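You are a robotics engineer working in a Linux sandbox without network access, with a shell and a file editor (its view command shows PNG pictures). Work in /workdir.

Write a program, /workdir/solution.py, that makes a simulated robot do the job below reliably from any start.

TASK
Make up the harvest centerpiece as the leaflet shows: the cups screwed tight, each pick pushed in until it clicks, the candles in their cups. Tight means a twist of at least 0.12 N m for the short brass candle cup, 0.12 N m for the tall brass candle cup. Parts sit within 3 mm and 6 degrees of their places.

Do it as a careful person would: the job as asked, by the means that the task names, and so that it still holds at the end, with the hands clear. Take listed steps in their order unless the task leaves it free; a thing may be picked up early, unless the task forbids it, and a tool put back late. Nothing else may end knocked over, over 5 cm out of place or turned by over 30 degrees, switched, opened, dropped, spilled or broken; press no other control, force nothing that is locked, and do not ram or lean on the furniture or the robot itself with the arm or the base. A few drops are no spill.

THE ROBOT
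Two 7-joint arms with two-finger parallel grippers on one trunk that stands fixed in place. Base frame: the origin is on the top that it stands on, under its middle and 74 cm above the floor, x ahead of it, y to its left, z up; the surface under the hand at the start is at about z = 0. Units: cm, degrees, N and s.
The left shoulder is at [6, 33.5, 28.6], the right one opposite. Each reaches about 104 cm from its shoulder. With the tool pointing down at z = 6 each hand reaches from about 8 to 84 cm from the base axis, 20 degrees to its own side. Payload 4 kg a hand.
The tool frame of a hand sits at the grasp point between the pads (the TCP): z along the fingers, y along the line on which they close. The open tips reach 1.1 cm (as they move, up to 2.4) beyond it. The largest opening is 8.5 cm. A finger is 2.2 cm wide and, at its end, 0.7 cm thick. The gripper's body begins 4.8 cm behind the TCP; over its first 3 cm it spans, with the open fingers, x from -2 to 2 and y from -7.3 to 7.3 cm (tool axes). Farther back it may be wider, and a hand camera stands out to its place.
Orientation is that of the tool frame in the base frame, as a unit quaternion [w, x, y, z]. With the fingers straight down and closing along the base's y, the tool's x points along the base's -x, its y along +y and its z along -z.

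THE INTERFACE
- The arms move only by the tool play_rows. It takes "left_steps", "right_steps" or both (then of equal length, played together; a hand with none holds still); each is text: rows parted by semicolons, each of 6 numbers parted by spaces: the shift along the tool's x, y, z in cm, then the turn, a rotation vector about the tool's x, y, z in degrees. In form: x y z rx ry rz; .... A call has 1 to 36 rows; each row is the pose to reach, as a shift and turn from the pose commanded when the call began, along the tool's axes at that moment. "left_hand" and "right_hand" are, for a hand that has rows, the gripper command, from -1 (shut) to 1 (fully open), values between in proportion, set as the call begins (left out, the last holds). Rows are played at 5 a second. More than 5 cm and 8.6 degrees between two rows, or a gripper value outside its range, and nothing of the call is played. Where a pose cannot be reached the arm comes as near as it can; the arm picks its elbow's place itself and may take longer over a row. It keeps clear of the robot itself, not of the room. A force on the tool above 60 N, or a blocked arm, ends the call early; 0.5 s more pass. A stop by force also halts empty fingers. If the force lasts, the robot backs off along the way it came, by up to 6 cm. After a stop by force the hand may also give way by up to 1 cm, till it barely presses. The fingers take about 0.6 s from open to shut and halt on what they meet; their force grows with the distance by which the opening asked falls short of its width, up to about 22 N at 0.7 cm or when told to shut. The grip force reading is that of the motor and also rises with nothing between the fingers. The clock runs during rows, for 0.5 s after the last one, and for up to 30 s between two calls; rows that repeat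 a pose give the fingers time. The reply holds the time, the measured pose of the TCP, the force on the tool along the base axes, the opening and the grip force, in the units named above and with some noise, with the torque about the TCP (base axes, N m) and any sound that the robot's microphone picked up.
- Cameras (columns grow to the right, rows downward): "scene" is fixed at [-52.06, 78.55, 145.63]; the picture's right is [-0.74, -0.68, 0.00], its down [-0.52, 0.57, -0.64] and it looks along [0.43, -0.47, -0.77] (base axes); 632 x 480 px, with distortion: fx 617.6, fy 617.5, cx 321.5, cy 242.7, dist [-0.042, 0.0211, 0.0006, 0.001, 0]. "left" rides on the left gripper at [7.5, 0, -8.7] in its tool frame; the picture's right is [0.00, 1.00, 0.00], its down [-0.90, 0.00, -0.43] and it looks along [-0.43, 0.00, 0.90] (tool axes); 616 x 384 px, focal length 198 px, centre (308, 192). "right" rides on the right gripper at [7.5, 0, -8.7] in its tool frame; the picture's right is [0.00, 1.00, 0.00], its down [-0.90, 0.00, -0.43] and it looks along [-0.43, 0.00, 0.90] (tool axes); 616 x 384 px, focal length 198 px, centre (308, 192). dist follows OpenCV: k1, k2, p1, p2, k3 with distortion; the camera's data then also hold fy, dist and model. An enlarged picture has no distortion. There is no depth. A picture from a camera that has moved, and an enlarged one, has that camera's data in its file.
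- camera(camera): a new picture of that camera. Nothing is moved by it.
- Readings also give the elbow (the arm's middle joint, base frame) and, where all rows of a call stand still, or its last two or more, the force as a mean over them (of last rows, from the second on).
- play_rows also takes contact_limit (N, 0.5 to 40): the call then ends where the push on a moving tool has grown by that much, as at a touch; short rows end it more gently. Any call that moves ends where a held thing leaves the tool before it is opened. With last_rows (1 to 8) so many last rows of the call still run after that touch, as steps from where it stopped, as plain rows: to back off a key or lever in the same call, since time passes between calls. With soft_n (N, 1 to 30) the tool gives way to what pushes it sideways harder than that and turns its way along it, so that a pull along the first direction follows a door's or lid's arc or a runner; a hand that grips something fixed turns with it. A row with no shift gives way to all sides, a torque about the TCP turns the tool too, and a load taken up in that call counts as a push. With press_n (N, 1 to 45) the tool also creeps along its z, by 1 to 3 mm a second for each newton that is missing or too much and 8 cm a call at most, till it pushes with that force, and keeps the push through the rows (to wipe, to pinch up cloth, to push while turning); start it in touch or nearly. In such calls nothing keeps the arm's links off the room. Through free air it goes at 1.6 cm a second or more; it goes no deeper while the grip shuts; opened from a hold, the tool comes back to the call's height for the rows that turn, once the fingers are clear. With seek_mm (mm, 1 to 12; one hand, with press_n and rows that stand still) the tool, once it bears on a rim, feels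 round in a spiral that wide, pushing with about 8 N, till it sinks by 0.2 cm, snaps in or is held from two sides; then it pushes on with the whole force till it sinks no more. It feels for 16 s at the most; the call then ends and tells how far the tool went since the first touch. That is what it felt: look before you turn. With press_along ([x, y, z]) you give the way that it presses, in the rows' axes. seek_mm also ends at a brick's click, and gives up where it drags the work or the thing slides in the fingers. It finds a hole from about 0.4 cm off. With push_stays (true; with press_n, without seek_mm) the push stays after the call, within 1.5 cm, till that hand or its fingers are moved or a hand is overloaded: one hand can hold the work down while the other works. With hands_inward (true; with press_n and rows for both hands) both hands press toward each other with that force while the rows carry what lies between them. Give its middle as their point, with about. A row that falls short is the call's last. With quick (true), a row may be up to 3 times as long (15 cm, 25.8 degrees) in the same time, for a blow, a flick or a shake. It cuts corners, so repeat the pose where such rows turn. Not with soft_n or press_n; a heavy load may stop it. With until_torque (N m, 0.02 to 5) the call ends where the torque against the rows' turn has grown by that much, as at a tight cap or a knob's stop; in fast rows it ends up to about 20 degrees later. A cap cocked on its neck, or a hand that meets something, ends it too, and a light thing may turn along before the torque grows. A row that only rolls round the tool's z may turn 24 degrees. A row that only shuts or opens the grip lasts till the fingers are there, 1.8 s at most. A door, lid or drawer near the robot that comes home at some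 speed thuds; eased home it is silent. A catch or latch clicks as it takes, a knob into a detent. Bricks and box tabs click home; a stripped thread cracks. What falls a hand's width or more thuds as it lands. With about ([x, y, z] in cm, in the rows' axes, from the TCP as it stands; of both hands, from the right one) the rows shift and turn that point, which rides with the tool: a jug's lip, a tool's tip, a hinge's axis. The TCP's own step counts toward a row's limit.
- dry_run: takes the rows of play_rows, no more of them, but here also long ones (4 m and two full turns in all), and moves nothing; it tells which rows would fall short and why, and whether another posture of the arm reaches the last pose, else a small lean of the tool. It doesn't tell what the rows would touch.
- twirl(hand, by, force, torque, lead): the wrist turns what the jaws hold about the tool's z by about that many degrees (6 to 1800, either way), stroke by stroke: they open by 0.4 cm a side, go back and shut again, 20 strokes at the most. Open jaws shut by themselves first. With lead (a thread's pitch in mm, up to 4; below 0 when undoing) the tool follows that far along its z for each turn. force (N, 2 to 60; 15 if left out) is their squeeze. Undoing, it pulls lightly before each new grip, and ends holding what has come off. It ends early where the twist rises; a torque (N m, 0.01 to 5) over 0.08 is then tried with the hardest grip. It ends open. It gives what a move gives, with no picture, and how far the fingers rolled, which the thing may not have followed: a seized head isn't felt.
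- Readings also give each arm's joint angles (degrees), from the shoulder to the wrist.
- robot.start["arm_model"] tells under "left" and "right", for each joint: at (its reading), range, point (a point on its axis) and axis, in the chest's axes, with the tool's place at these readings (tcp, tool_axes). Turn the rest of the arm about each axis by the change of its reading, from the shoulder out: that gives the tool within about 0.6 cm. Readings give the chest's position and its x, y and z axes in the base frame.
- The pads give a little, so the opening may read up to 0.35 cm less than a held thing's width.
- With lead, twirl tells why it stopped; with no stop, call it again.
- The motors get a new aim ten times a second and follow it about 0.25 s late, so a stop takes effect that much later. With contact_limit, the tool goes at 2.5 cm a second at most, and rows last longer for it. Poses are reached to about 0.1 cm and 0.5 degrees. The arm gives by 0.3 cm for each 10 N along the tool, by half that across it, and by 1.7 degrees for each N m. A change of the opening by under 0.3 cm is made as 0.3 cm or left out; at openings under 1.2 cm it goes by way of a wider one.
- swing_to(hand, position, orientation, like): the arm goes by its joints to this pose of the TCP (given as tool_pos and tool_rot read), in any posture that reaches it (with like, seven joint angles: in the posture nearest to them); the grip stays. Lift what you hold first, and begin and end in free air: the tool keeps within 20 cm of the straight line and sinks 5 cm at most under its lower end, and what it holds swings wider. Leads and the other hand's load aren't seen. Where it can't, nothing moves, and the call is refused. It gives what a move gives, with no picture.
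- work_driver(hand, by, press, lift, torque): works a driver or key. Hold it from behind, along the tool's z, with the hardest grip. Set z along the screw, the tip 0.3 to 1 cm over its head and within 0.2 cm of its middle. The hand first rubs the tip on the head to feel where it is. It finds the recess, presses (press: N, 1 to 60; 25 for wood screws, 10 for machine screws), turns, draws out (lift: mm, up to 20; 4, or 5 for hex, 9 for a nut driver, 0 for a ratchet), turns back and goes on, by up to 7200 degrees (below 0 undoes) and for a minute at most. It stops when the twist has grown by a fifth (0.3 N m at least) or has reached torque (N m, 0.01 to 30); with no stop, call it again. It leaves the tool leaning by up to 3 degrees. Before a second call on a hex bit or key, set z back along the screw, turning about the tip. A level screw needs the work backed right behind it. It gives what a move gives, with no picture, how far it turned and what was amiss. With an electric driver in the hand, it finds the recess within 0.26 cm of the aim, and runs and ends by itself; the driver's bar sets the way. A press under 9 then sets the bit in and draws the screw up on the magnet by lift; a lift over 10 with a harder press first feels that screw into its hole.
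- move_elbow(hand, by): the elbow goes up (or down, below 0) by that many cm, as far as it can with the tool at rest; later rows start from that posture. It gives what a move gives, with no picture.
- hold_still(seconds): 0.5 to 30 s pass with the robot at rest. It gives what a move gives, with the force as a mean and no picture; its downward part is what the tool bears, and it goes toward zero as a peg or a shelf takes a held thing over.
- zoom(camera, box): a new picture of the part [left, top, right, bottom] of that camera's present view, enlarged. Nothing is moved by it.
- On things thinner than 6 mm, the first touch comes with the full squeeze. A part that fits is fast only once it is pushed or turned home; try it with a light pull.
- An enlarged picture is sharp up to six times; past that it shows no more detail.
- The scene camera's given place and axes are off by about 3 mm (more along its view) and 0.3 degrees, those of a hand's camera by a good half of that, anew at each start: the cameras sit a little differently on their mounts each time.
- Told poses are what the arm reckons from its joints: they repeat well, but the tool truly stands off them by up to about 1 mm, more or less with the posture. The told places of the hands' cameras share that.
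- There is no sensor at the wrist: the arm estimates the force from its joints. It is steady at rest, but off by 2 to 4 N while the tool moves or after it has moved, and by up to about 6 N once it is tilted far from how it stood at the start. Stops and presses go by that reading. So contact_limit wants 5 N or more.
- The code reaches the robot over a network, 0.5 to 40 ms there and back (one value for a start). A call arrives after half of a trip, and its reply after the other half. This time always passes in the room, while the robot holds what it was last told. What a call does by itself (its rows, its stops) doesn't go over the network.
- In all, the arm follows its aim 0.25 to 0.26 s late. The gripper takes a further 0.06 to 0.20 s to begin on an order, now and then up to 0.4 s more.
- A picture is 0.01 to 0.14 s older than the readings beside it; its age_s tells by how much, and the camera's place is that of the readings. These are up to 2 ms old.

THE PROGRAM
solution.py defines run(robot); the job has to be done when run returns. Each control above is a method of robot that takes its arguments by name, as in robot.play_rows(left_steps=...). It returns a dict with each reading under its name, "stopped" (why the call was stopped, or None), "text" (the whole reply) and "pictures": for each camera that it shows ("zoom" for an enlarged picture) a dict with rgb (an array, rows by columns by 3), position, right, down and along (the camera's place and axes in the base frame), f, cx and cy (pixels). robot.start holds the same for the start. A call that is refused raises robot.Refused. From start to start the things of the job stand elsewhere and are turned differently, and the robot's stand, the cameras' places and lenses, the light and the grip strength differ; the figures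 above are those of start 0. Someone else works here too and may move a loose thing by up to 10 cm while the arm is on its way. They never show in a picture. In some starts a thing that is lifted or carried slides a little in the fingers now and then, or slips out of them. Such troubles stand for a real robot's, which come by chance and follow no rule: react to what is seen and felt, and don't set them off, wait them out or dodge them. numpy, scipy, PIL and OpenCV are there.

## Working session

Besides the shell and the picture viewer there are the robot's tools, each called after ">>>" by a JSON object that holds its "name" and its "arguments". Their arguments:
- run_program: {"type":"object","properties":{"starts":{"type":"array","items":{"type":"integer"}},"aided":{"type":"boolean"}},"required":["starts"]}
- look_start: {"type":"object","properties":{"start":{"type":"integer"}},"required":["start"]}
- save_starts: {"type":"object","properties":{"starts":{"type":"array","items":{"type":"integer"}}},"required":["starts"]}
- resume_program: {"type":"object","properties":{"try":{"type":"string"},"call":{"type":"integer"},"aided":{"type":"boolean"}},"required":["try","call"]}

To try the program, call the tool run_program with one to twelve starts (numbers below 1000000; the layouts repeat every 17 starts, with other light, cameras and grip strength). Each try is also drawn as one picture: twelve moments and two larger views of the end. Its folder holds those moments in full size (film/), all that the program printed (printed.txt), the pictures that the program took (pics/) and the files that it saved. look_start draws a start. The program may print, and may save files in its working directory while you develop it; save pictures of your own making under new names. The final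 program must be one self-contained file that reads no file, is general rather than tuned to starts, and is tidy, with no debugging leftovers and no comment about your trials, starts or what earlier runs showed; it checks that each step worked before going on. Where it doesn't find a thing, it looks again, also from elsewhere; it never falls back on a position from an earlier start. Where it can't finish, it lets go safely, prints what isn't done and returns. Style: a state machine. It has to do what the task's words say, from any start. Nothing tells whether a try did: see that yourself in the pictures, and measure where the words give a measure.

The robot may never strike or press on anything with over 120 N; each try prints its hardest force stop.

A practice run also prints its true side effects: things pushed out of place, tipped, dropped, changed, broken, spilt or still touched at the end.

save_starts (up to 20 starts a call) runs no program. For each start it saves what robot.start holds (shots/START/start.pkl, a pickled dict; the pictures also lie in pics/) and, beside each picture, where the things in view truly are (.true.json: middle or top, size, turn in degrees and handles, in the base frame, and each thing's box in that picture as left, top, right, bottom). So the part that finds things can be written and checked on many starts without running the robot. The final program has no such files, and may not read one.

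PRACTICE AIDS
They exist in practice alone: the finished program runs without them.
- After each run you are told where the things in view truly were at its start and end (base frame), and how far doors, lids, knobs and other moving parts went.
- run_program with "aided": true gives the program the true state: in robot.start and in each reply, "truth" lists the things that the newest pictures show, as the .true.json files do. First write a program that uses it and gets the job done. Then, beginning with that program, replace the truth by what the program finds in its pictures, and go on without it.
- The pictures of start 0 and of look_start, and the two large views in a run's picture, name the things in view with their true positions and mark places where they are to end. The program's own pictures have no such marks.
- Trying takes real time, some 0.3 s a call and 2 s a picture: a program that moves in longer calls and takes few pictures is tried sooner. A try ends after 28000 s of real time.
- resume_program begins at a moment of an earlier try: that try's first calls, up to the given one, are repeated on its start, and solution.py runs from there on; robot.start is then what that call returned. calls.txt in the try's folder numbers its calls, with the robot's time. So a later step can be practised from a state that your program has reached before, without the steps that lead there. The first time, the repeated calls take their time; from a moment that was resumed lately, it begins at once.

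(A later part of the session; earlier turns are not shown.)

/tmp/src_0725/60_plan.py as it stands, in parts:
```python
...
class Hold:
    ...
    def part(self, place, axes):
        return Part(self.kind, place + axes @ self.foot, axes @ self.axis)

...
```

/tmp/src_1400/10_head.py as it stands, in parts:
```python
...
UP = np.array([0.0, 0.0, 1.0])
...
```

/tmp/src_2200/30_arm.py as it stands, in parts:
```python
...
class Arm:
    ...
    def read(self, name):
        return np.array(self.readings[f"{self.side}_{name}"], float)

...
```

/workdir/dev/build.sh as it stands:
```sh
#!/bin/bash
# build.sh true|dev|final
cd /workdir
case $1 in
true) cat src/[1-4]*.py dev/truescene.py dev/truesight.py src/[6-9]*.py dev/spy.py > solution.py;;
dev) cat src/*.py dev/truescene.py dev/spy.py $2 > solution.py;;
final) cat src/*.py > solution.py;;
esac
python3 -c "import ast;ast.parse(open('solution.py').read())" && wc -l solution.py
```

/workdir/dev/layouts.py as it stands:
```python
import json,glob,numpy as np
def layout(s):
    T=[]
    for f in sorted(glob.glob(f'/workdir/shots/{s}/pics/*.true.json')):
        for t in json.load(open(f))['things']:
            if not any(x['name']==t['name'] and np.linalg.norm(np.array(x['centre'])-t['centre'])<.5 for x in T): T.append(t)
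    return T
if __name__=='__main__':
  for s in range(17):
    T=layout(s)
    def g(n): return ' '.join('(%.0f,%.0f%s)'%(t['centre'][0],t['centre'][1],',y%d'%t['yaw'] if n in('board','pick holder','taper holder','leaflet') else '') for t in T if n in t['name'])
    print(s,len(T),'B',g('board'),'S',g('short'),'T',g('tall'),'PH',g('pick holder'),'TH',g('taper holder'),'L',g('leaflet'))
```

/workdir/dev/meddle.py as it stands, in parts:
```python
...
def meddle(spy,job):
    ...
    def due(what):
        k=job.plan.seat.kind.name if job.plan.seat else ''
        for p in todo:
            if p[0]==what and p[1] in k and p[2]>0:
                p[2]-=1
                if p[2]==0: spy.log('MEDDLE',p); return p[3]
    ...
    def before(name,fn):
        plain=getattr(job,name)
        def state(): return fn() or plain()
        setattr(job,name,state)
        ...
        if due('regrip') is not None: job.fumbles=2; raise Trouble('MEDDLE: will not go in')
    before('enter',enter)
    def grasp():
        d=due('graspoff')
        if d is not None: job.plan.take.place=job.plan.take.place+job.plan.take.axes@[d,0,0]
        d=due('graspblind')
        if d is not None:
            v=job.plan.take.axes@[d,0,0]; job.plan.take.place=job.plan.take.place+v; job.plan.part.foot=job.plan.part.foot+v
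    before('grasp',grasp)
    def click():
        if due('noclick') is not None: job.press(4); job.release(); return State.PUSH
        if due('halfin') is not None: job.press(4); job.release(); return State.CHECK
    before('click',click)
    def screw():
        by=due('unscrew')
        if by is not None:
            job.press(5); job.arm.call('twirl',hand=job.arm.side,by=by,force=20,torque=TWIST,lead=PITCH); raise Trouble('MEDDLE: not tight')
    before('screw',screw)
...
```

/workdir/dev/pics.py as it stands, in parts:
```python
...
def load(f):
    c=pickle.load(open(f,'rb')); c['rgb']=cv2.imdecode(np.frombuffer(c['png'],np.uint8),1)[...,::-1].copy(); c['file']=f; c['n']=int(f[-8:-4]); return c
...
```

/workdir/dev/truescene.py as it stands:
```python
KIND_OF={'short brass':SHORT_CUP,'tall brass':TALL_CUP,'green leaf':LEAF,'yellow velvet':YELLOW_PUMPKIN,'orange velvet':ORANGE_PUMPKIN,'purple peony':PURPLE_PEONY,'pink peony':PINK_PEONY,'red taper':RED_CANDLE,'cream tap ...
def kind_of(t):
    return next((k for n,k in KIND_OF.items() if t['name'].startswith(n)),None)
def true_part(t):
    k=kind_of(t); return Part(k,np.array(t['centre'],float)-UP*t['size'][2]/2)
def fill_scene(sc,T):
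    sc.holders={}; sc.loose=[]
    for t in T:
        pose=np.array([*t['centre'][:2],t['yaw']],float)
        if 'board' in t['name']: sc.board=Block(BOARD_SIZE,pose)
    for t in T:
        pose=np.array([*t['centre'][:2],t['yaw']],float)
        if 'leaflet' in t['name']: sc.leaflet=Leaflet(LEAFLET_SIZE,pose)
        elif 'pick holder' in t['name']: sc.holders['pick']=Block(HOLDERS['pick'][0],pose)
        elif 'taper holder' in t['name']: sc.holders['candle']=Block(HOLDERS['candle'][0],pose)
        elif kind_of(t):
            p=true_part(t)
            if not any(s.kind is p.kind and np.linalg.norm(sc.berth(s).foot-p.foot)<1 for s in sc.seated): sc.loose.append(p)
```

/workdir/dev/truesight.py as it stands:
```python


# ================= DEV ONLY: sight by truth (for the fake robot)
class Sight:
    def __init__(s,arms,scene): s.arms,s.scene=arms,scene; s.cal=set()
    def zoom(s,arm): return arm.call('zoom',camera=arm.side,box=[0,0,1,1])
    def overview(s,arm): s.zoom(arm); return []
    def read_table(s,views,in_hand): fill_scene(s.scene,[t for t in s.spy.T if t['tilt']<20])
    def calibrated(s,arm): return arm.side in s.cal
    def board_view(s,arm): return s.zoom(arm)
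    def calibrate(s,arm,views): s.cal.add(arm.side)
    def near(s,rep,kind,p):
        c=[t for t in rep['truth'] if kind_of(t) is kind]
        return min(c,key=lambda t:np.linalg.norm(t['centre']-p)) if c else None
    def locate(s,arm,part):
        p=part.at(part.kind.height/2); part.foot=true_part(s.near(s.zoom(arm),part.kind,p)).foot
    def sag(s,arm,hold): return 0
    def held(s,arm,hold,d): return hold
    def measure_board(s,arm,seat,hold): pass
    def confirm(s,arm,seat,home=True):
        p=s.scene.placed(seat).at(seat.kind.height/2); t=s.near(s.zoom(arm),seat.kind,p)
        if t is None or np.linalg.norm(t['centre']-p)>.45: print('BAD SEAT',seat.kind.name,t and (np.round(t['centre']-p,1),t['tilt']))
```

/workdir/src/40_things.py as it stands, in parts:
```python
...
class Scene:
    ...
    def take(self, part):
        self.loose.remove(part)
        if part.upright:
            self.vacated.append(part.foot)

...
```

```bash
cd /workdir; export OMP_NUM_THREADS=1; (timeout 550 python3 dev/fake.py 0 3 5 2>&1 | tail -15) & (timeout 550 python3 dev/fake.py 8 10 13 2>&1 | tail -15); wait; awk 'length>120{print FILENAME": "FNR}' src/*.py
```

```text
start 0 the centerpiece is done
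calls 317 cpu 19 troubles 0
  sim time 882
start 3 the centerpiece is done
calls 350 cpu 23 troubles 0
  sim time 944
start 5 the centerpiece is done
calls 366 cpu 20 troubles 0
  sim time 967
start 8 the centerpiece is done
calls 330 cpu 16 troubles 0
  sim time 894
start 10 the centerpiece is done
calls 362 cpu 21 troubles 0
  sim time 943
start 13 the centerpiece is done
calls 391 cpu 31 troubles 0
  sim time 993
```

```bash
cd /workdir; cp -r src /tmp/src_0100; python3 - <<'E'
s=open('dev/meddle.py').read()
s=s.replace("""    before('grasp',grasp)
""","""        d=due('sag')
        if d is not None: job.plan.take.place=job.plan.take.place+d*UP; job.plan.take.rise=job.plan.take.rise; job.plan.part.foot=job.plan.part.foot+d*UP
    before('grasp',grasp)
""")
open('dev/meddle.py','w').write(s)
E
grep -n "class Stance" -A22 src/60_plan.py; cat dev/spy.py | head -70; cat dev/lg.sh dev/vs.sh
```

```text
19:class Stance:
20-    """A tool pose at a part or a berth, the length of the straight way down to it, and the opening that fits."""
21-    cost: float = np.inf
22-    place: np.ndarray = None
23-    axes: np.ndarray = None
24-    rise: float = 0.0
25-    opening: float = 0.0
26-
27-    @property
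28-    def top(self):
29-        return self.place + self.rise * UP
30-
31-
32-@dataclass
33-class Plan:
34-    cost: float = np.inf
35-    seat: Seat = None
36-    arm: Arm = None
37-    part: Part = None
38-    take: Stance = None
39-    rest: Berth = None          # where the part is stood first, if it can't go straight to its seat
40-    shove: np.ndarray = None    # how the part is pushed first, if the fingers don't get round it
41-


# ================= DEV ONLY: logging wrapper
import pickle,time,sys
class Spy:
    def __init__(s,robot):
        s.robot=robot; s.start=robot.start; s.Refused=robot.Refused; s.n=0; s.f=open('log.txt','w'); s.job=None
        s.last={}; s.T=[]; s.tag=''
        s.merge(robot.start.get('truth',[]))
    def merge(s,truth):
        for name in {t['name'] for t in truth}:
            new=[t for t in truth if t['name']==name]; old=[t for t in s.T if t['name']==name]
            n=2 if any(k in name for k in('short','cream','green')) else 1
            old.sort(key=lambda o:-min(np.linalg.norm(np.array(o['centre'])-t['centre']) for t in new))
            keep=[o for o in old[:n-len(new)] if len(old)==n or min(np.linalg.norm(np.array(o['centre'])-t['centre']) for t in new)>1]
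            s.T=[t for t in s.T if t['name']!=name]+new+keep
    def log(s,*a): print(*a,file=s.f,flush=True)
    def __getattr__(s,name):
        fn=getattr(s.robot,name)
        def call(**kw):
            st=[]; fr=sys._getframe(1)
            while fr:
                if type(fr.f_locals.get('self')).__name__ in('Job','Sight') and fr.f_code.co_name!='run': st.append(fr.f_code.co_name)
                fr=fr.f_back
            st='.'.join(st[::-1]); side=kw.get('hand') or kw.get('camera') or ('left' if 'left_steps' in kw else 'right')
            try: rep=fn(**kw)
            except s.Refused as e: s.log('REFUSED',st,name,side,e); raise
            s.n+=1; s.last.update({k:v for k,v in rep.items() if k.startswith(('left_','right_'))})
            if 'truth' in rep: s.truth=rep['truth']; s.merge(rep['truth'])
            o={k:v for k,v in kw.items() if k in('contact_limit','press_n','seek_mm','by','left_hand','right_hand')}
            g=lambda k:np.round(s.last.get(f'{side}_{k}',0),2).tolist()
            if name in('zoom','camera'):
                c=dict(next(iter(rep['pictures'].values()))); c['png']=cv2.imencode('.png',c.pop('rgb')[...,::-1])[1].tobytes()
                j=s.job; h=j and j.hold; pl=j and j.plan
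                c.update(truth=rep.get('truth'),all=list(s.T),side=side,state=st,box=kw.get('box'),readings=dict(s.start,pictures=None,**{k:v for k,v in s.last.items()}),
                         hold=h and (h.kind.name,h.foot,h.axis),seat=pl and pl.seat and SEATS.index(pl.seat),kind=pl and pl.part and pl.part.kind.name,
                         seated=j and [SEATS.index(x) for x in j.scene.seated])
                pickle.dump(c,open('p%04d.pkl'%s.n,'wb')); s.log(s.n,rep.get('time_s'),st,name,side,s.held(side)); return rep
            extra=' | '.join(l for l in rep['text'].split('\n') if l.startswith(('heard','stopped','fingers','strokes','the ')))
            s.log(s.n,rep.get('time_s'),st,name,side,o or '','p',g('tool_pos'),'w',g('width'),'F',g('contact_force'),'q',np.round(g('joint angles')).astype(int).tolist(),extra[:200],s.held(side))
            return rep
        return call
    def held(s,side):
        j=s.job
        if not(j and j.hold and j.arm.side==side and s.T): return ''
        p=np.array(s.last[side+'_tool_pos']); R=Rotation.from_quat(np.roll(s.last[side+'_tool_rot'],-1)).as_matrix()
        c=[t for t in getattr(s,'truth',[]) if kind_of(t) is j.hold.kind]
        if not c: return 'HELD?'
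        t=min(c,key=lambda t:np.linalg.norm(t['centre']-p)); mine=j.hold.part(p,R)
        return 'HELD d=%s tilt %s/%.0f'%(np.round(R.T@(t['centre']-mine.at(j.hold.kind.height/2)),2).tolist(),t['tilt'],angle_between(mine.axis,UP))
def nearest_truth(spy,kind,p):
    c=[t for t in spy.truth or [] if kind_of(t) is kind]
    return min(c,key=lambda t:np.linalg.norm(t['centre']-p)) if c else None
def spy_on_sight(spy,job):
    S=job.sight; r2=lambda v:np.round(v,2).tolist(); scores=[]
    if 'match' in globals():
        plain=match
        def logged(*a):
            m=plain(*a); scores.append(r2(m)); return m
        globals()['match']=logged
    def err(part,axes=np.eye(3)):
        p=part.at(part.kind.height/2); t=nearest_truth(spy,part.kind,p)
        return (r2(axes.T@(p-t['centre'])),t['tilt'],round(angle_between(part.axis,UP),1)) if t else (r2(p),r2(part.axis))
    def board():
        b=job.scene.board; t=[t for t in spy.T if 'board' in t['name']]
        return r2(b.pose-[*t[0]['centre'][:2],t[0]['yaw']]) if t else r2(b.pose)
    def wrap(name,after):
        fn=getattr(S,name)
        def call(*a,**kw):
            scores.clear(); t0=time.process_time(); before=board() if name=='measure_board' else ''
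#!/bin/bash
# lg.sh run from to  : compact log lines by call number
awk -v a=$2 -v b=$3 '{ if ($1 ~ /^[0-9]+$/) n=$1; if (n>=a && n<=b) print }' /workdir/runs/$1/log.txt | sed -E "s/stopped in row [0-9]+ \([a-z ]*\): //; s/play_rows //; s/the force on the tool changed by as much as was asked; the commanded pose now lies on the row.s line, as far along as the tool got/TOUCH/; s/, /,/g; s/(_hand': -?[0-9]\.[0-9]{2})[0-9]*/\1/; s/'//g" | cut -c1-${4:-230}
#!/bin/bash
# vs.sh run [grep pattern] : vision lines with the call number before them
awk '{ if ($1 ~ /^[0-9]+$/) n=$1; else print n, $0 }' /workdir/runs/$1/log.txt | sed -E "s/, /,/g; s/'//g; s/ VIS//; s/ t=[0-9.]+//; s/-0\.0([],])/0\1/g; s/0\.0([],)])/0\1/g; s/([[,-])0\./\1./g" | grep -E "${2:-.}" | cut -c1-${3:-200}
```

```bash
cd /workdir; cat > /tmp/plans.py <<'E'
PLANS={67:[('sag','short',1,2.0),('sag','yellow',1,1.0),('sag','red',1,2.5),('noclick','pink',1,1)],
       68:[('sag','tall',1,1.5),('sag','leaf',1,1.5),('halfin','orange',1,1),('unscrew','short',2,400)],
       69:[('droplift','purple',1,1),('dropcarry','leaf',2,0.5)],
       70:[('droplift','orange',1,1),('dropcarry','cream',1,0.5)]}
E
cat dev/meddle.py /tmp/plans.py > /tmp/m.py; dev/build.sh dev /tmp/m.py
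```

```text
2141 solution.py
```

>>> {"name": "run_program", "arguments": {"starts": [67,68,69,70], "aided": true}}

```text
start 67: the program ran to its end; ended at 1177 s after 451 calls; force stops 0; side effects: none; picture: runs/026_start67/film.png
truly, at the start (base frame, cm): centerpiece board middle [24.4, 19.8, 1.9], turned -72.0 degrees; cream taper candle middle [34.1, -10.4, 7.4], turned -98.0 degrees; red taper candle middle [33.3, -16.0, 7.4], turned -98.0 degrees; cream taper candle middle [34.8, -4.9, 7.4], turned -98.0 degrees; short brass candle cup middle [9.0, -4.0, 2.1], turned -68.0 degrees; tall brass candle cup middle [22.0, -9.2, 3.3], turned -63.0 degrees; short brass candle cup middle [24.7, -15.5, 2.1], turned -112.0 degrees; orange velvet pumpkin pick middle [32.1, 46.7, 4.3], turned -82.0 degrees; pink peony pick middle [24.4, 52.5, 4.0], turned -82.0 degrees; yellow velvet pumpkin pick middle [31.1, 53.5, 4.3], turned -82.0 degrees; purple peony pick middle [25.4, 45.8, 4.0], turned -82.0 degrees; green leaf pick middle [37.8, 54.5, 5.2], turned -82.0 degrees; green leaf pick middle [38.8, 47.7, 5.2], turned -82.0 degrees; pick holder middle [31.6, 50.1, 1.4], turned -82.0 degrees; centerpiece leaflet middle [52.8, 12.4, 13.3], turned -83.0 degrees; taper holder middle [34.1, -10.4, 1.3], turned -98.0 degrees
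truly, at the end (base frame, cm): centerpiece board middle [24.4, 19.8, 1.9], turned -72.0 degrees; cream taper candle middle [22.8, 31.9, 12.4], turned 153.0 degrees; red taper candle middle [26.5, 20.4, 14.8], turned -68.0 degrees; cream taper candle middle [30.1, 9.0, 12.4], turned -88.0 degrees; short brass candle cup middle [22.7, 31.9, 5.1], turned -36.0 degrees; tall brass candle cup middle [26.4, 20.4, 6.3], turned -52.0 degrees; short brass candle cup middle [30.2, 9.0, 5.1], turned -89.0 degrees; orange velvet pumpkin pick middle [17.4, 32.2, 4.5], turned 39.0 degrees; pink peony pick middle [20.2, 23.4, 4.2], turned -161.0 degrees; yellow velvet pumpkin pick middle [23.1, 14.4, 4.5], turned -121.0 degrees; purple peony pick middle [26.0, 5.6, 4.2], turned 89.0 degrees; green leaf pick middle [28.8, 14.9, 5.4], turned 157.0 degrees; green leaf pick middle [25.1, 26.3, 5.4], turned -131.0 degrees
the centerpiece is done
calls 446 cpu 83 troubles 0

start 68: the program ran to its end; ended at 1166 s after 445 calls; force stops 0; side effects: none; picture: runs/026_start68/film.png
truly, at the start (base frame, cm): centerpiece board middle [22.5, -1.6, 1.9], turned -79.0 degrees; cream taper candle middle [30.7, -30.2, 7.4], turned -97.0 degrees; red taper candle middle [30.0, -35.8, 7.4], turned -97.0 degrees; cream taper candle middle [31.5, -24.7, 7.4], turned -97.0 degrees; short brass candle cup middle [2.0, -21.3, 2.1], turned -67.0 degrees; tall brass candle cup middle [22.0, -31.8, 3.3], turned -92.0 degrees; short brass candle cup middle [17.1, -25.1, 2.1], turned -107.0 degrees; orange velvet pumpkin pick middle [30.1, 28.7, 4.3], turned -82.0 degrees; pink peony pick middle [22.5, 34.4, 4.0], turned -82.0 degrees; yellow velvet pumpkin pick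 middle [29.2, 35.4, 4.3], turned -82.0 degrees; purple peony pick middle [23.4, 27.7, 4.0], turned -82.0 degrees; green leaf pick middle [35.9, 36.4, 5.2], turned -82.0 degrees; green leaf pick middle [36.9, 29.6, 5.2], turned -82.0 degrees; centerpiece leaflet middle [48.9, -4.8, 13.3], turned -84.0 degrees; taper holder middle [30.7, -30.2, 1.3], turned -97.0 degrees; pick holder middle [29.7, 32.0, 1.4], turned -82.0 degrees
truly, at the end (base frame, cm): centerpiece board middle [22.5, -1.4, 1.9], turned -79.0 degrees; cream taper candle middle [22.3, 10.8, 12.4], turned -168.0 degrees; red taper candle middle [24.7, -0.9, 14.8], turned -27.0 degrees; cream taper candle middle [27.0, -12.7, 12.4], turned -97.0 degrees; short brass candle cup middle [22.4, 10.8, 5.1], turned -23.0 degrees; tall brass candle cup middle [24.7, -1.0, 6.3], turned -79.0 degrees; short brass candle cup middle [27.0, -12.8, 5.1], turned -97.0 degrees; orange velvet pumpkin pick middle [17.1, 11.8, 4.6], turned -50.0 degrees; pink peony pick middle [18.9, 2.7, 4.2], turned -53.0 degrees; yellow velvet pumpkin pick middle [20.7, -6.6, 4.5], turned 118.0 degrees; purple peony pick middle [22.4, -15.7, 4.2], turned 8.0 degrees; green leaf pick middle [26.3, -6.8, 5.4], turned -162.0 degrees; green leaf pick middle [24.0, 5.0, 5.4], turned 56.0 degrees
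MEDDLE: not tight
the centerpiece is done
calls 445 cpu 86 troubles 1

start 69: the program ran to its end; ended at 1662 s after 663 calls; force stops 0; side effects: none; picture: runs/026_start69/film.png
truly, at the start (base frame, cm): centerpiece board middle [23.7, 19.1, 1.9], turned -105.0 degrees; cream taper candle middle [25.5, -10.4, 7.4], turned -116.0 degrees; red taper candle middle [23.0, -15.4, 7.4], turned -116.0 degrees; cream taper candle middle [28.0, -5.4, 7.4], turned -116.0 degrees; short brass candle cup middle [5.1, 8.1, 2.1], turned -56.0 degrees; tall brass candle cup middle [1.5, -16.3, 3.3], turned -115.0 degrees; short brass candle cup middle [9.4, -5.9, 2.1], turned -85.0 degrees; orange velvet pumpkin pick middle [25.5, 48.1, 4.3], turned -88.0 degrees; pink peony pick middle [18.5, 54.7, 4.0], turned -88.0 degrees; yellow velvet pumpkin pick middle [25.3, 54.9, 4.3], turned -88.0 degrees; purple peony pick middle [18.7, 47.9, 4.0], turned -88.0 degrees; green leaf pick middle [32.1, 55.1, 5.2], turned -88.0 degrees; green leaf pick middle [32.3, 48.3, 5.2], turned -88.0 degrees; centerpiece leaflet middle [50.0, 13.9, 13.3], turned -77.0 degrees; taper holder middle [25.5, -10.4, 1.3], turned -116.0 degrees; pick holder middle [25.4, 51.5, 1.4], turned -88.0 degrees
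truly, at the end (base frame, cm): centerpiece board middle [23.8, 19.1, 1.9], turned -105.0 degrees; cream taper candle middle [29.0, 30.1, 12.4], turned -37.0 degrees; red taper candle middle [25.9, 18.5, 14.8], turned -77.0 degrees; cream taper candle middle [22.7, 7.0, 12.4], turned -106.0 degrees; short brass candle cup middle [29.1, 30.1, 5.1], turned -82.0 degrees; tall brass candle cup middle [25.9, 18.5, 6.3], turned -58.0 degrees; short brass candle cup middle [22.7, 7.0, 5.1], turned -33.0 degrees; orange velvet pumpkin pick middle [24.8, 33.4, 4.5], turned -159.0 degrees; pink peony pick middle [22.3, 24.4, 4.2], turned -178.0 degrees; yellow velvet pumpkin pick middle [19.8, 15.3, 4.5], turned -118.0 degrees; purple peony pick middle [17.4, 6.4, 4.2], turned -5.0 degrees; green leaf pick middle [24.8, 12.6, 5.4], turned 131.0 degrees; green leaf pick middle [28.0, 24.2, 5.4], turned 81.0 degrees
stopped in row 6 (left hand): the held thing left the tool; the commanded pose is now the measured one
MEDDLE: the thing left the tool
the leaf pick had to be pushed into the open
the leaf pick needs a new grip
the leaf pick was put down on the table
MEDDLE: the thing left the tool
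the centerpiece is done
calls 663 cpu 244 troubles 6

start 70: the program ran to its end; ended at 1688 s after 715 calls; force stops 0; side effects: none; picture: runs/026_start70/film.png
truly, at the start (base frame, cm): centerpiece board middle [21.3, 20.1, 1.9], turned -94.0 degrees; cream taper candle middle [23.5, -10.1, 7.4], turned -97.0 degrees; red taper candle middle [22.8, -15.7, 7.4], turned -97.0 degrees; cream taper candle middle [24.2, -4.6, 7.4], turned -97.0 degrees; short brass candle cup middle [15.2, -1.1, 2.1], turned -82.0 degrees; tall brass candle cup middle [6.4, -12.2, 3.3], turned -116.0 degrees; short brass candle cup middle [15.9, -13.3, 2.1], turned -117.0 degrees; orange velvet pumpkin pick middle [19.3, 48.9, 4.3], turned -114.0 degrees; pink peony pick middle [15.9, 57.9, 4.0], turned -114.0 degrees; yellow velvet pumpkin pick middle [22.1, 55.1, 4.3], turned -114.0 degrees; purple peony pick middle [13.1, 51.7, 4.0], turned -114.0 degrees; green leaf pick middle [28.3, 52.2, 5.2], turned -114.0 degrees; green leaf pick middle [25.5, 46.1, 5.2], turned -114.0 degrees; centerpiece leaflet middle [47.5, 10.5, 13.3], turned -103.0 degrees; pick holder middle [20.7, 52.0, 1.4], turned -114.0 degrees; taper holder middle [23.5, -10.1, 1.3], turned -97.0 degrees
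truly, at the end (base frame, cm): centerpiece board middle [21.5, 20.1, 1.9], turned -94.0 degrees; cream taper candle middle [23.0, 8.0, 12.4], turned -158.0 degrees; red taper candle middle [23.7, 19.9, 14.8], turned -47.0 degrees; cream taper candle middle [24.4, 31.9, 12.4], turned 42.0 degrees; short brass candle cup middle [24.4, 31.9, 5.1], turned -76.0 degrees; tall brass candle cup middle [23.7, 19.9, 6.3], turned -25.0 degrees; short brass candle cup middle [22.9, 8.0, 5.1], turned -63.0 degrees; orange velvet pumpkin pick middle [19.6, 34.2, 4.5], turned -84.0 degrees; pink peony pick middle [19.0, 24.9, 4.2], turned 146.0 degrees; yellow velvet pumpkin pick middle [18.4, 15.6, 4.5], turned -135.0 degrees; purple peony pick middle [17.8, 6.3, 4.2], turned 175.0 degrees; green leaf pick middle [23.8, 13.9, 5.4], turned 145.0 degrees; green leaf pick middle [24.5, 25.9, 5.4], turned 177.0 degrees
the short cup is no longer where it was
MEDDLE: the thing left the tool
MEDDLE: the thing left the tool
the board is no longer where it was
the board is no longer where it was
the board is no longer where it was
the cream candle needs a new grip
the cream candle is not quite where it seemed to be
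the cream candle is no longer where it was
the centerpiece is done
calls 712 cpu 186 troubles 9
```

```bash
cd /workdir; cp /tmp/final_021.py solution.py; dev/vs.sh 026_start68 'MEDDLE|sag|held|confirm' 170 | head -70; echo; grep -n "MEDDLE" runs/026_start68/log.txt | cut -c1-120
```

```text
 MEDDLE plan 68 /workdir/runs/026_start68 [[sag,tall,1,1.5],[sag,leaf,1,1.5],[halfin,orange,1,1],[unscrew,short,2,400]]
54 held short cup ([.01,-.04,.06],0,.3) was ([.01,-.04,0],0,.3) dfoot [0,0,-.06]  []
58 held short cup ([.04,-.02,-.03],0,.1) was ([.04,-.02,.03],0,.1) dfoot [0,0,.06]  []
68 confirm short cup ([-.1,0,0],0,0)  [[.54,.55]]
81 held short cup ([-.18,.02,.01],0,.1) was ([-.18,.02,-.05],0,.1) dfoot [0,0,-.06]  []
85 held short cup ([-.07,.07,0],1,.3) was ([-.07,.07,0],1,.3) dfoot [0,0,.01]  []
90 MEDDLE [unscrew,short,0,400]
92 TROUBLE MEDDLE: not tight
95 held short cup ([-.21,.05,.05],1,1.4) was ([-.06,.05,-.01],1,.6) dfoot [.12,0,-.07]  []
99 held short cup ([-.02,-.06,.06],0,.1) was ([-.14,-.06,.04],0,.1) dfoot [-.13,0,-.01]  []
110 confirm short cup ([-.12,.03,0],0,0)  [[.58,.57]]
115 MEDDLE [sag,tall,0,1.5]
121 held tall cup ([0,.01,-.01],0,.1) was ([0,.01,1.48],0,.1) dfoot [0,0,1.49]  []
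125 held tall cup ([.05,-.02,-.03],1,.3) was ([.05,-.02,-.02],1,.3) dfoot [0,0,.01]  []
148 confirm tall cup ([-.08,.08,0],0,0)  [[.51,.48]]
156 MEDDLE [sag,leaf,0,1.5]
162 held leaf pick ([0,0,-.08],1,.1) was ([0,0,1.5],1,.1) dfoot [.55,0,1.48]  []
166 held leaf pick ([-.02,-.04,-.14],1,.1) was ([-.02,-.04,-.12],1,.1) dfoot [.01,0,.02]  []
193 confirm leaf pick ([.04,.15,0],0,0)  [[.4,.42]]
206 held leaf pick ([.07,0,-.08],0,0) was ([.07,0,-.05],0,0) dfoot [.01,0,.03]  []
211 held leaf pick ([.07,.02,-.06],0,.1) was ([.07,.02,-.02],0,.1) dfoot [.01,0,.03]  []
221 confirm leaf pick ([-.04,.04,0],0,0)  [[.72,.56]]
235 held orange pumpkin ([.01,-.14,-.08],1,.1) was ([.01,-.14,0],1,.1) dfoot [.03,0,.07]  []
239 held orange pumpkin ([.05,.01,-.18],2,.1) was ([.05,.01,-.12],2,.1) dfoot [.02,0,.06]  []
244 MEDDLE [halfin,orange,0,1]
248 confirm orange pumpkin ([.11,.12,-.15],0,0)  [[.59,.49]]
261 held yellow pumpkin ([.11,-.02,-.14],0,.1) was ([.11,-.02,-.05],0,.1) dfoot [.04,0,.08]  []
266 held yellow pumpkin ([.04,.02,-.14],0,.1) was ([.04,.02,-.05],0,.1) dfoot [.04,0,.08]  []
276 confirm yellow pumpkin ([-.11,.09,-.05],0,0)  [[.61,.37]]
290 held purple peony ([.03,-.02,-.09],0,.4) was ([.03,-.02,0],0,.4) dfoot [.03,0,.08]  []
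295 held purple peony ([.03,.01,-.23],0,.2) was ([.03,.01,-.16],0,.2) dfoot [.03,0,.07]  []
304 confirm purple peony ([.1,.15,0],0,0)  [[.7,.66]]
315 held pink peony ([.02,-.02,-.17],1,.3) was ([.02,-.02,-.02],1,.3) dfoot [.05,0,.14]  []
319 held pink peony ([.06,-.1,-.25],1,0) was ([.06,-.1,-.24],1,0) dfoot [0,0,.01]  []
341 confirm pink peony ([.07,.11,0],0,0)  [[.61,.61]]
356 held cream candle ([-.11,.07,.24],1,.3) was ([-.11,.07,.03],1,.3) dfoot [-.04,0,-.2]  []
361 held cream candle ([-.1,.1,.1],1,.3) was ([-.1,.1,.14],1,.3) dfoot [.01,0,.04]  []
369 confirm cream candle ([-.13,.01,0],0,0)  [[.42,.62]]
380 held cream candle ([-.15,0,.13],0,0) was ([-.15,0,-.01],0,0) dfoot [-.02,0,-.13]  []
384 held cream candle ([-.08,-.05,-.14],0,.2) was ([-.08,-.05,.13],0,.2) dfoot [.05,0,.26]  []
393 confirm cream candle ([.04,.05,0],0,0)  [[.48,.62]]
405 held red candle ([-.15,.01,.19],1,.1) was ([-.15,.01,.02],1,.1) dfoot [-.05,0,-.16]  []
409 held red candle ([-.11,.03,-.05],1,.2) was ([-.11,.03,.17],1,.2) dfoot [.07,0,.21]  []
418 confirm red candle ([.06,.07,0],0,0)  [[.6,.72]]

1:MEDDLE plan 68 /workdir/runs/026_start68 [['sag', 'tall', 1, 1.5], ['sag', 'leaf', 1, 1.5], ['halfin', 'orange', 1, 1]
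104:MEDDLE ['unscrew', 'short', 0, 400]
107:TROUBLE MEDDLE: not tight
136:MEDDLE ['sag', 'tall', 0, 1.5]
185:MEDDLE ['sag', 'leaf', 0, 1.5]
287:MEDDLE ['halfin', 'orange', 0, 1]
```

```bash
cd /workdir; dev/vs.sh 026_start70 'MEDDLE|TROUBLE|measure_board|PLAN' 220 | tail -40
```

```text
 MEDDLE plan 70 /workdir/runs/026_start70 [[droplift,orange,1,1],[dropcarry,cream,1,.5]]
61 measure_board 1 [.18,-.16,-.05] was [.18,-.08,0] [[.65,.65]]
79 TROUBLE the short cup is no longer where it was
151 measure_board 0 [-.12,.12,.04] was [.08,-.06,-.05] [[.5,.57]]
209 measure_board 2 [-.05,.06,.03] was [-.12,.02,.04] [[.55,.5]]
237 measure_board 4 [.12,-.12,.3] was [-.05,.06,.03] [[.53,.45]]
260 measure_board 3 [.11,-.1,.17] was [.12,-.12,.3] [[.51,.44]]
281 MEDDLE [droplift,orange,0,1]
283 TROUBLE MEDDLE: the thing left the tool
327 measure_board 6 [-.04,.01,.19] was [.11,-.1,.17] [[.53,.45]]
359 measure_board 5 [.12,-.08,.32] was [-.04,.01,.19] [[.46,.43]]
385 measure_board 8 [.01,-.12,.42] was [.02,-.08,.32] [[.54,.42]]
410 measure_board 7 [.05,-.11,.46] was [.01,-.12,.42] [[.53,.44]]
429 MEDDLE [dropcarry,cream,0,.5]
433 TROUBLE MEDDLE: the thing left the tool
456 PLAN cream candle left cost 4.9 z [ 0.23  0.38 -.9 ] y [ 0.85 -.53  0.  ] open 3.8 rest False shove None
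474 measure_board FAILED the board is no longer where it was [[0,0]]
474 TROUBLE the board is no longer where it was
503 measure_board FAILED the board is no longer where it was [[0,0]]
503 TROUBLE the board is no longer where it was
531 measure_board FAILED the board is no longer where it was [[0,0]]
531 TROUBLE the board is no longer where it was
552 TROUBLE the cream candle needs a new grip
583 TROUBLE the cream candle is not quite where it seemed to be
600 measure_board 10 [.08,-.08,.35] was [.05,-.11,.46] [[.57,.17]]
612 TROUBLE the cream candle is no longer where it was
653 measure_board 9 [-.14,.07,.01] was [.08,-.08,.35] [[.52,.19]]
681 measure_board 11 [.07,-.1,.48] was [-.14,.07,.01] [[.48,.22]]
```

```bash
cd /workdir; dev/lg.sh 026_start70 456 476 200; python3 - <<'E'
import pickle,cv2,numpy as np
ims=[]
for n in (473,474,600,653):
    try: c=pickle.load(open('runs/026_start70/p%04d.pkl'%n,'rb'))
    except Exception as e: print(n,e); continue
    im=cv2.imdecode(np.frombuffer(c['png'],np.uint8),1); print(n,c['state'],im.shape,c['box']); ims.append(cv2.resize(im,(616,384)))
while len(ims)<4: ims.append(np.zeros_like(ims[0]))
cv2.imwrite('dev/a.png',np.vstack([np.hstack(ims[:2]),np.hstack(ims[2:4])]))
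E
```

```text
456 None survey.overview zoom right 
VIS read_table [0.05,-0.11,0.46] 9 [(red candle,[22.57,-15.57,7.4]),(cream candle,[23.51,-9.79,7.4]),(cream candle,[18.14,-2.69,2.32],[-0.51,-0.82,-0.28])]  [[0.28,0.26],[0.28,0.26]] t=19.9
PLAN cream candle left cost 4.9 z [ 0.23  0.38 -0.9 ] y [ 0.85 -0.53  0.  ] open 3.8 rest False shove None
457 1214.5 approach left {left_hand: -0.10} p [35.07,32.89,66.04] w 3.84 F [-0.9,-0.8,-0.6] q [-1,-15,0,60,0,100,-92]  
458 1215.9 approach.reach.park swing_to right  p [29.28,-24.84,38.98] w 8.48 F [0.2,1.3,-1.1] q [25,-9,5,99,1,91,3]  
459 1218.3 approach.reach.park swing_to right  p [35.1,-32.9,66.13] w 8.48 F [0.1,0.7,-0.4] q [0,-15,0,60,0,100,5]  
460 1221.0 approach.reach swing_to left  p [39.93,6.61,41.64] w 3.84 F [-1.5,2.0,1.1] q [42,11,-2,75,8,88,-122]  
461 1223.6 approach.reach swing_to left  p [16.11,-5.92,15.62] w 3.84 F [-1.1,-0.9,0.9] q [86,37,0,90,15,76,-152]  
462 1227.1 approach.reach left {contact_limit: 15} p [16.13,-5.94,8.68] w 3.84 F [-0.7,1.0,0.2] q [87,44,1,93,16,67,-154]  
463 None approach.locate.view_of zoom left 
VIS locate cream candle ([0.22,0.07,0.17],105,107.7)  [[0.61,0.57]] t=0.2
464 1228.3 grasp left  p [15.8,-6.44,8.85] w 3.84 F [-0.4,1.1,-1.4] q [88,45,1,90,16,69,-154]  
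465 1231.2 grasp left {contact_limit: 12} p [15.85,-6.37,3.54] w 3.84 F [-1.3,-0.6,-0.3] q [88,50,2,92,16,62,-156]  
466 1232.1 grasp left  p [15.77,-6.42,3.55] w 3.84 F [-1.4,0.8,-1.0] q [89,50,2,92,16,63,-156]  
467 1234.0 grasp left {left_hand: -1.0} p [15.78,-6.43,3.56] w 1.72 F [-1.0,1.2,0.4] q [89,50,2,92,16,63,-156]  
468 1235.9 lift left  p [15.82,-6.41,8.84] w 1.72 F [-1.8,1.7,0.5] q [89,45,2,91,15,69,-154]  HELD d=[0.09,0.02,0.33] tilt 105/108
469 None carry.measure_hold.held.view_of zoom left HELD d=[0.09,0.02,0.33] tilt 105/108
VIS held cream candle ([0.13,-0.02,0.06],105,105.6) was ([0.23,-0.02,0.25],105,107.7) dfoot [-0.05,0.0,0.48]  [] t=0.2
470 1237.7 carry.reach left  p [15.8,-6.43,15.84] w 1.72 F [-0.5,0.1,-0.5] q [89,38,2,87,15,78,-152]  HELD d=[0.06,-0.05,0.1] tilt 105/106
471 1246.5 carry.reach swing_to left  p [24.44,9.6,29.8] w 1.72 F [-0.2,0.4,-0.5] q [0,33,-1,119,-49,96,-22]  HELD d=[0.1,-0.08,-0.19] tilt 5/0
472 1250.1 carry.reach left {contact_limit: 15} p [24.41,9.54,22.81] w 1.72 F [1.3,2.1,0.8] q [0,43,-1,120,-48,89,-14]  HELD d=[0.1,-0.08,-0.11] tilt 5/0
473 None aim.measure_hold.held.view_of zoom left HELD d=[0.1,-0.08,-0.11] tilt 5/0
VIS held cream candle ([-0.36,0.08,-0.06],5,0.1) was ([0.13,0.08,0.07],5,0.1) dfoot [0.24,-0.0,-0.46]  [] t=0.4
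474 None aim.measure_board zoom left HELD d=[-0.12,-0.01,0.28] tilt 5/0
VIS measure_board FAILED the board is no longer where it was [[0.0,0.0]]
TROUBLE the board is no longer where it was
475 1252.3 recover left  p [24.43,9.53,27.78] w 1.72 F [1.7,2.5,-0.4] q [0,36,-1,119,-49,94,-20]  HELD d=[-0.14,-0.09,0.2] tilt 5/0
476 1260.8 survey swing_to left  p [19.61,54.08,34.97] w 1.72 F [-0.2,0.8,0.7] q [-54,-8,3,106,1,82,101]  HELD d=[-0.12,0.0,0.3] tilt 82/78
473 aim.measure_hold.held.view_of (384, 616, 3) [65.3446020778334, 6.95842315347943, 550.6553979221666, 309.4898283551417]
474 aim.measure_board (384, 616, 3) [76.8911977475517, 0.0, 538.4103537023831, 287.70025306275204]
600 aim.measure_board (384, 616, 3) [214.38565199271937, 84.66056141246467, 400.969657266138, 200.97266859589445]
653 aim.measure_board (384, 616, 3) [214.2891347037053, 83.33710359410807, 401.5133169580952, 200.04828214229914]
```

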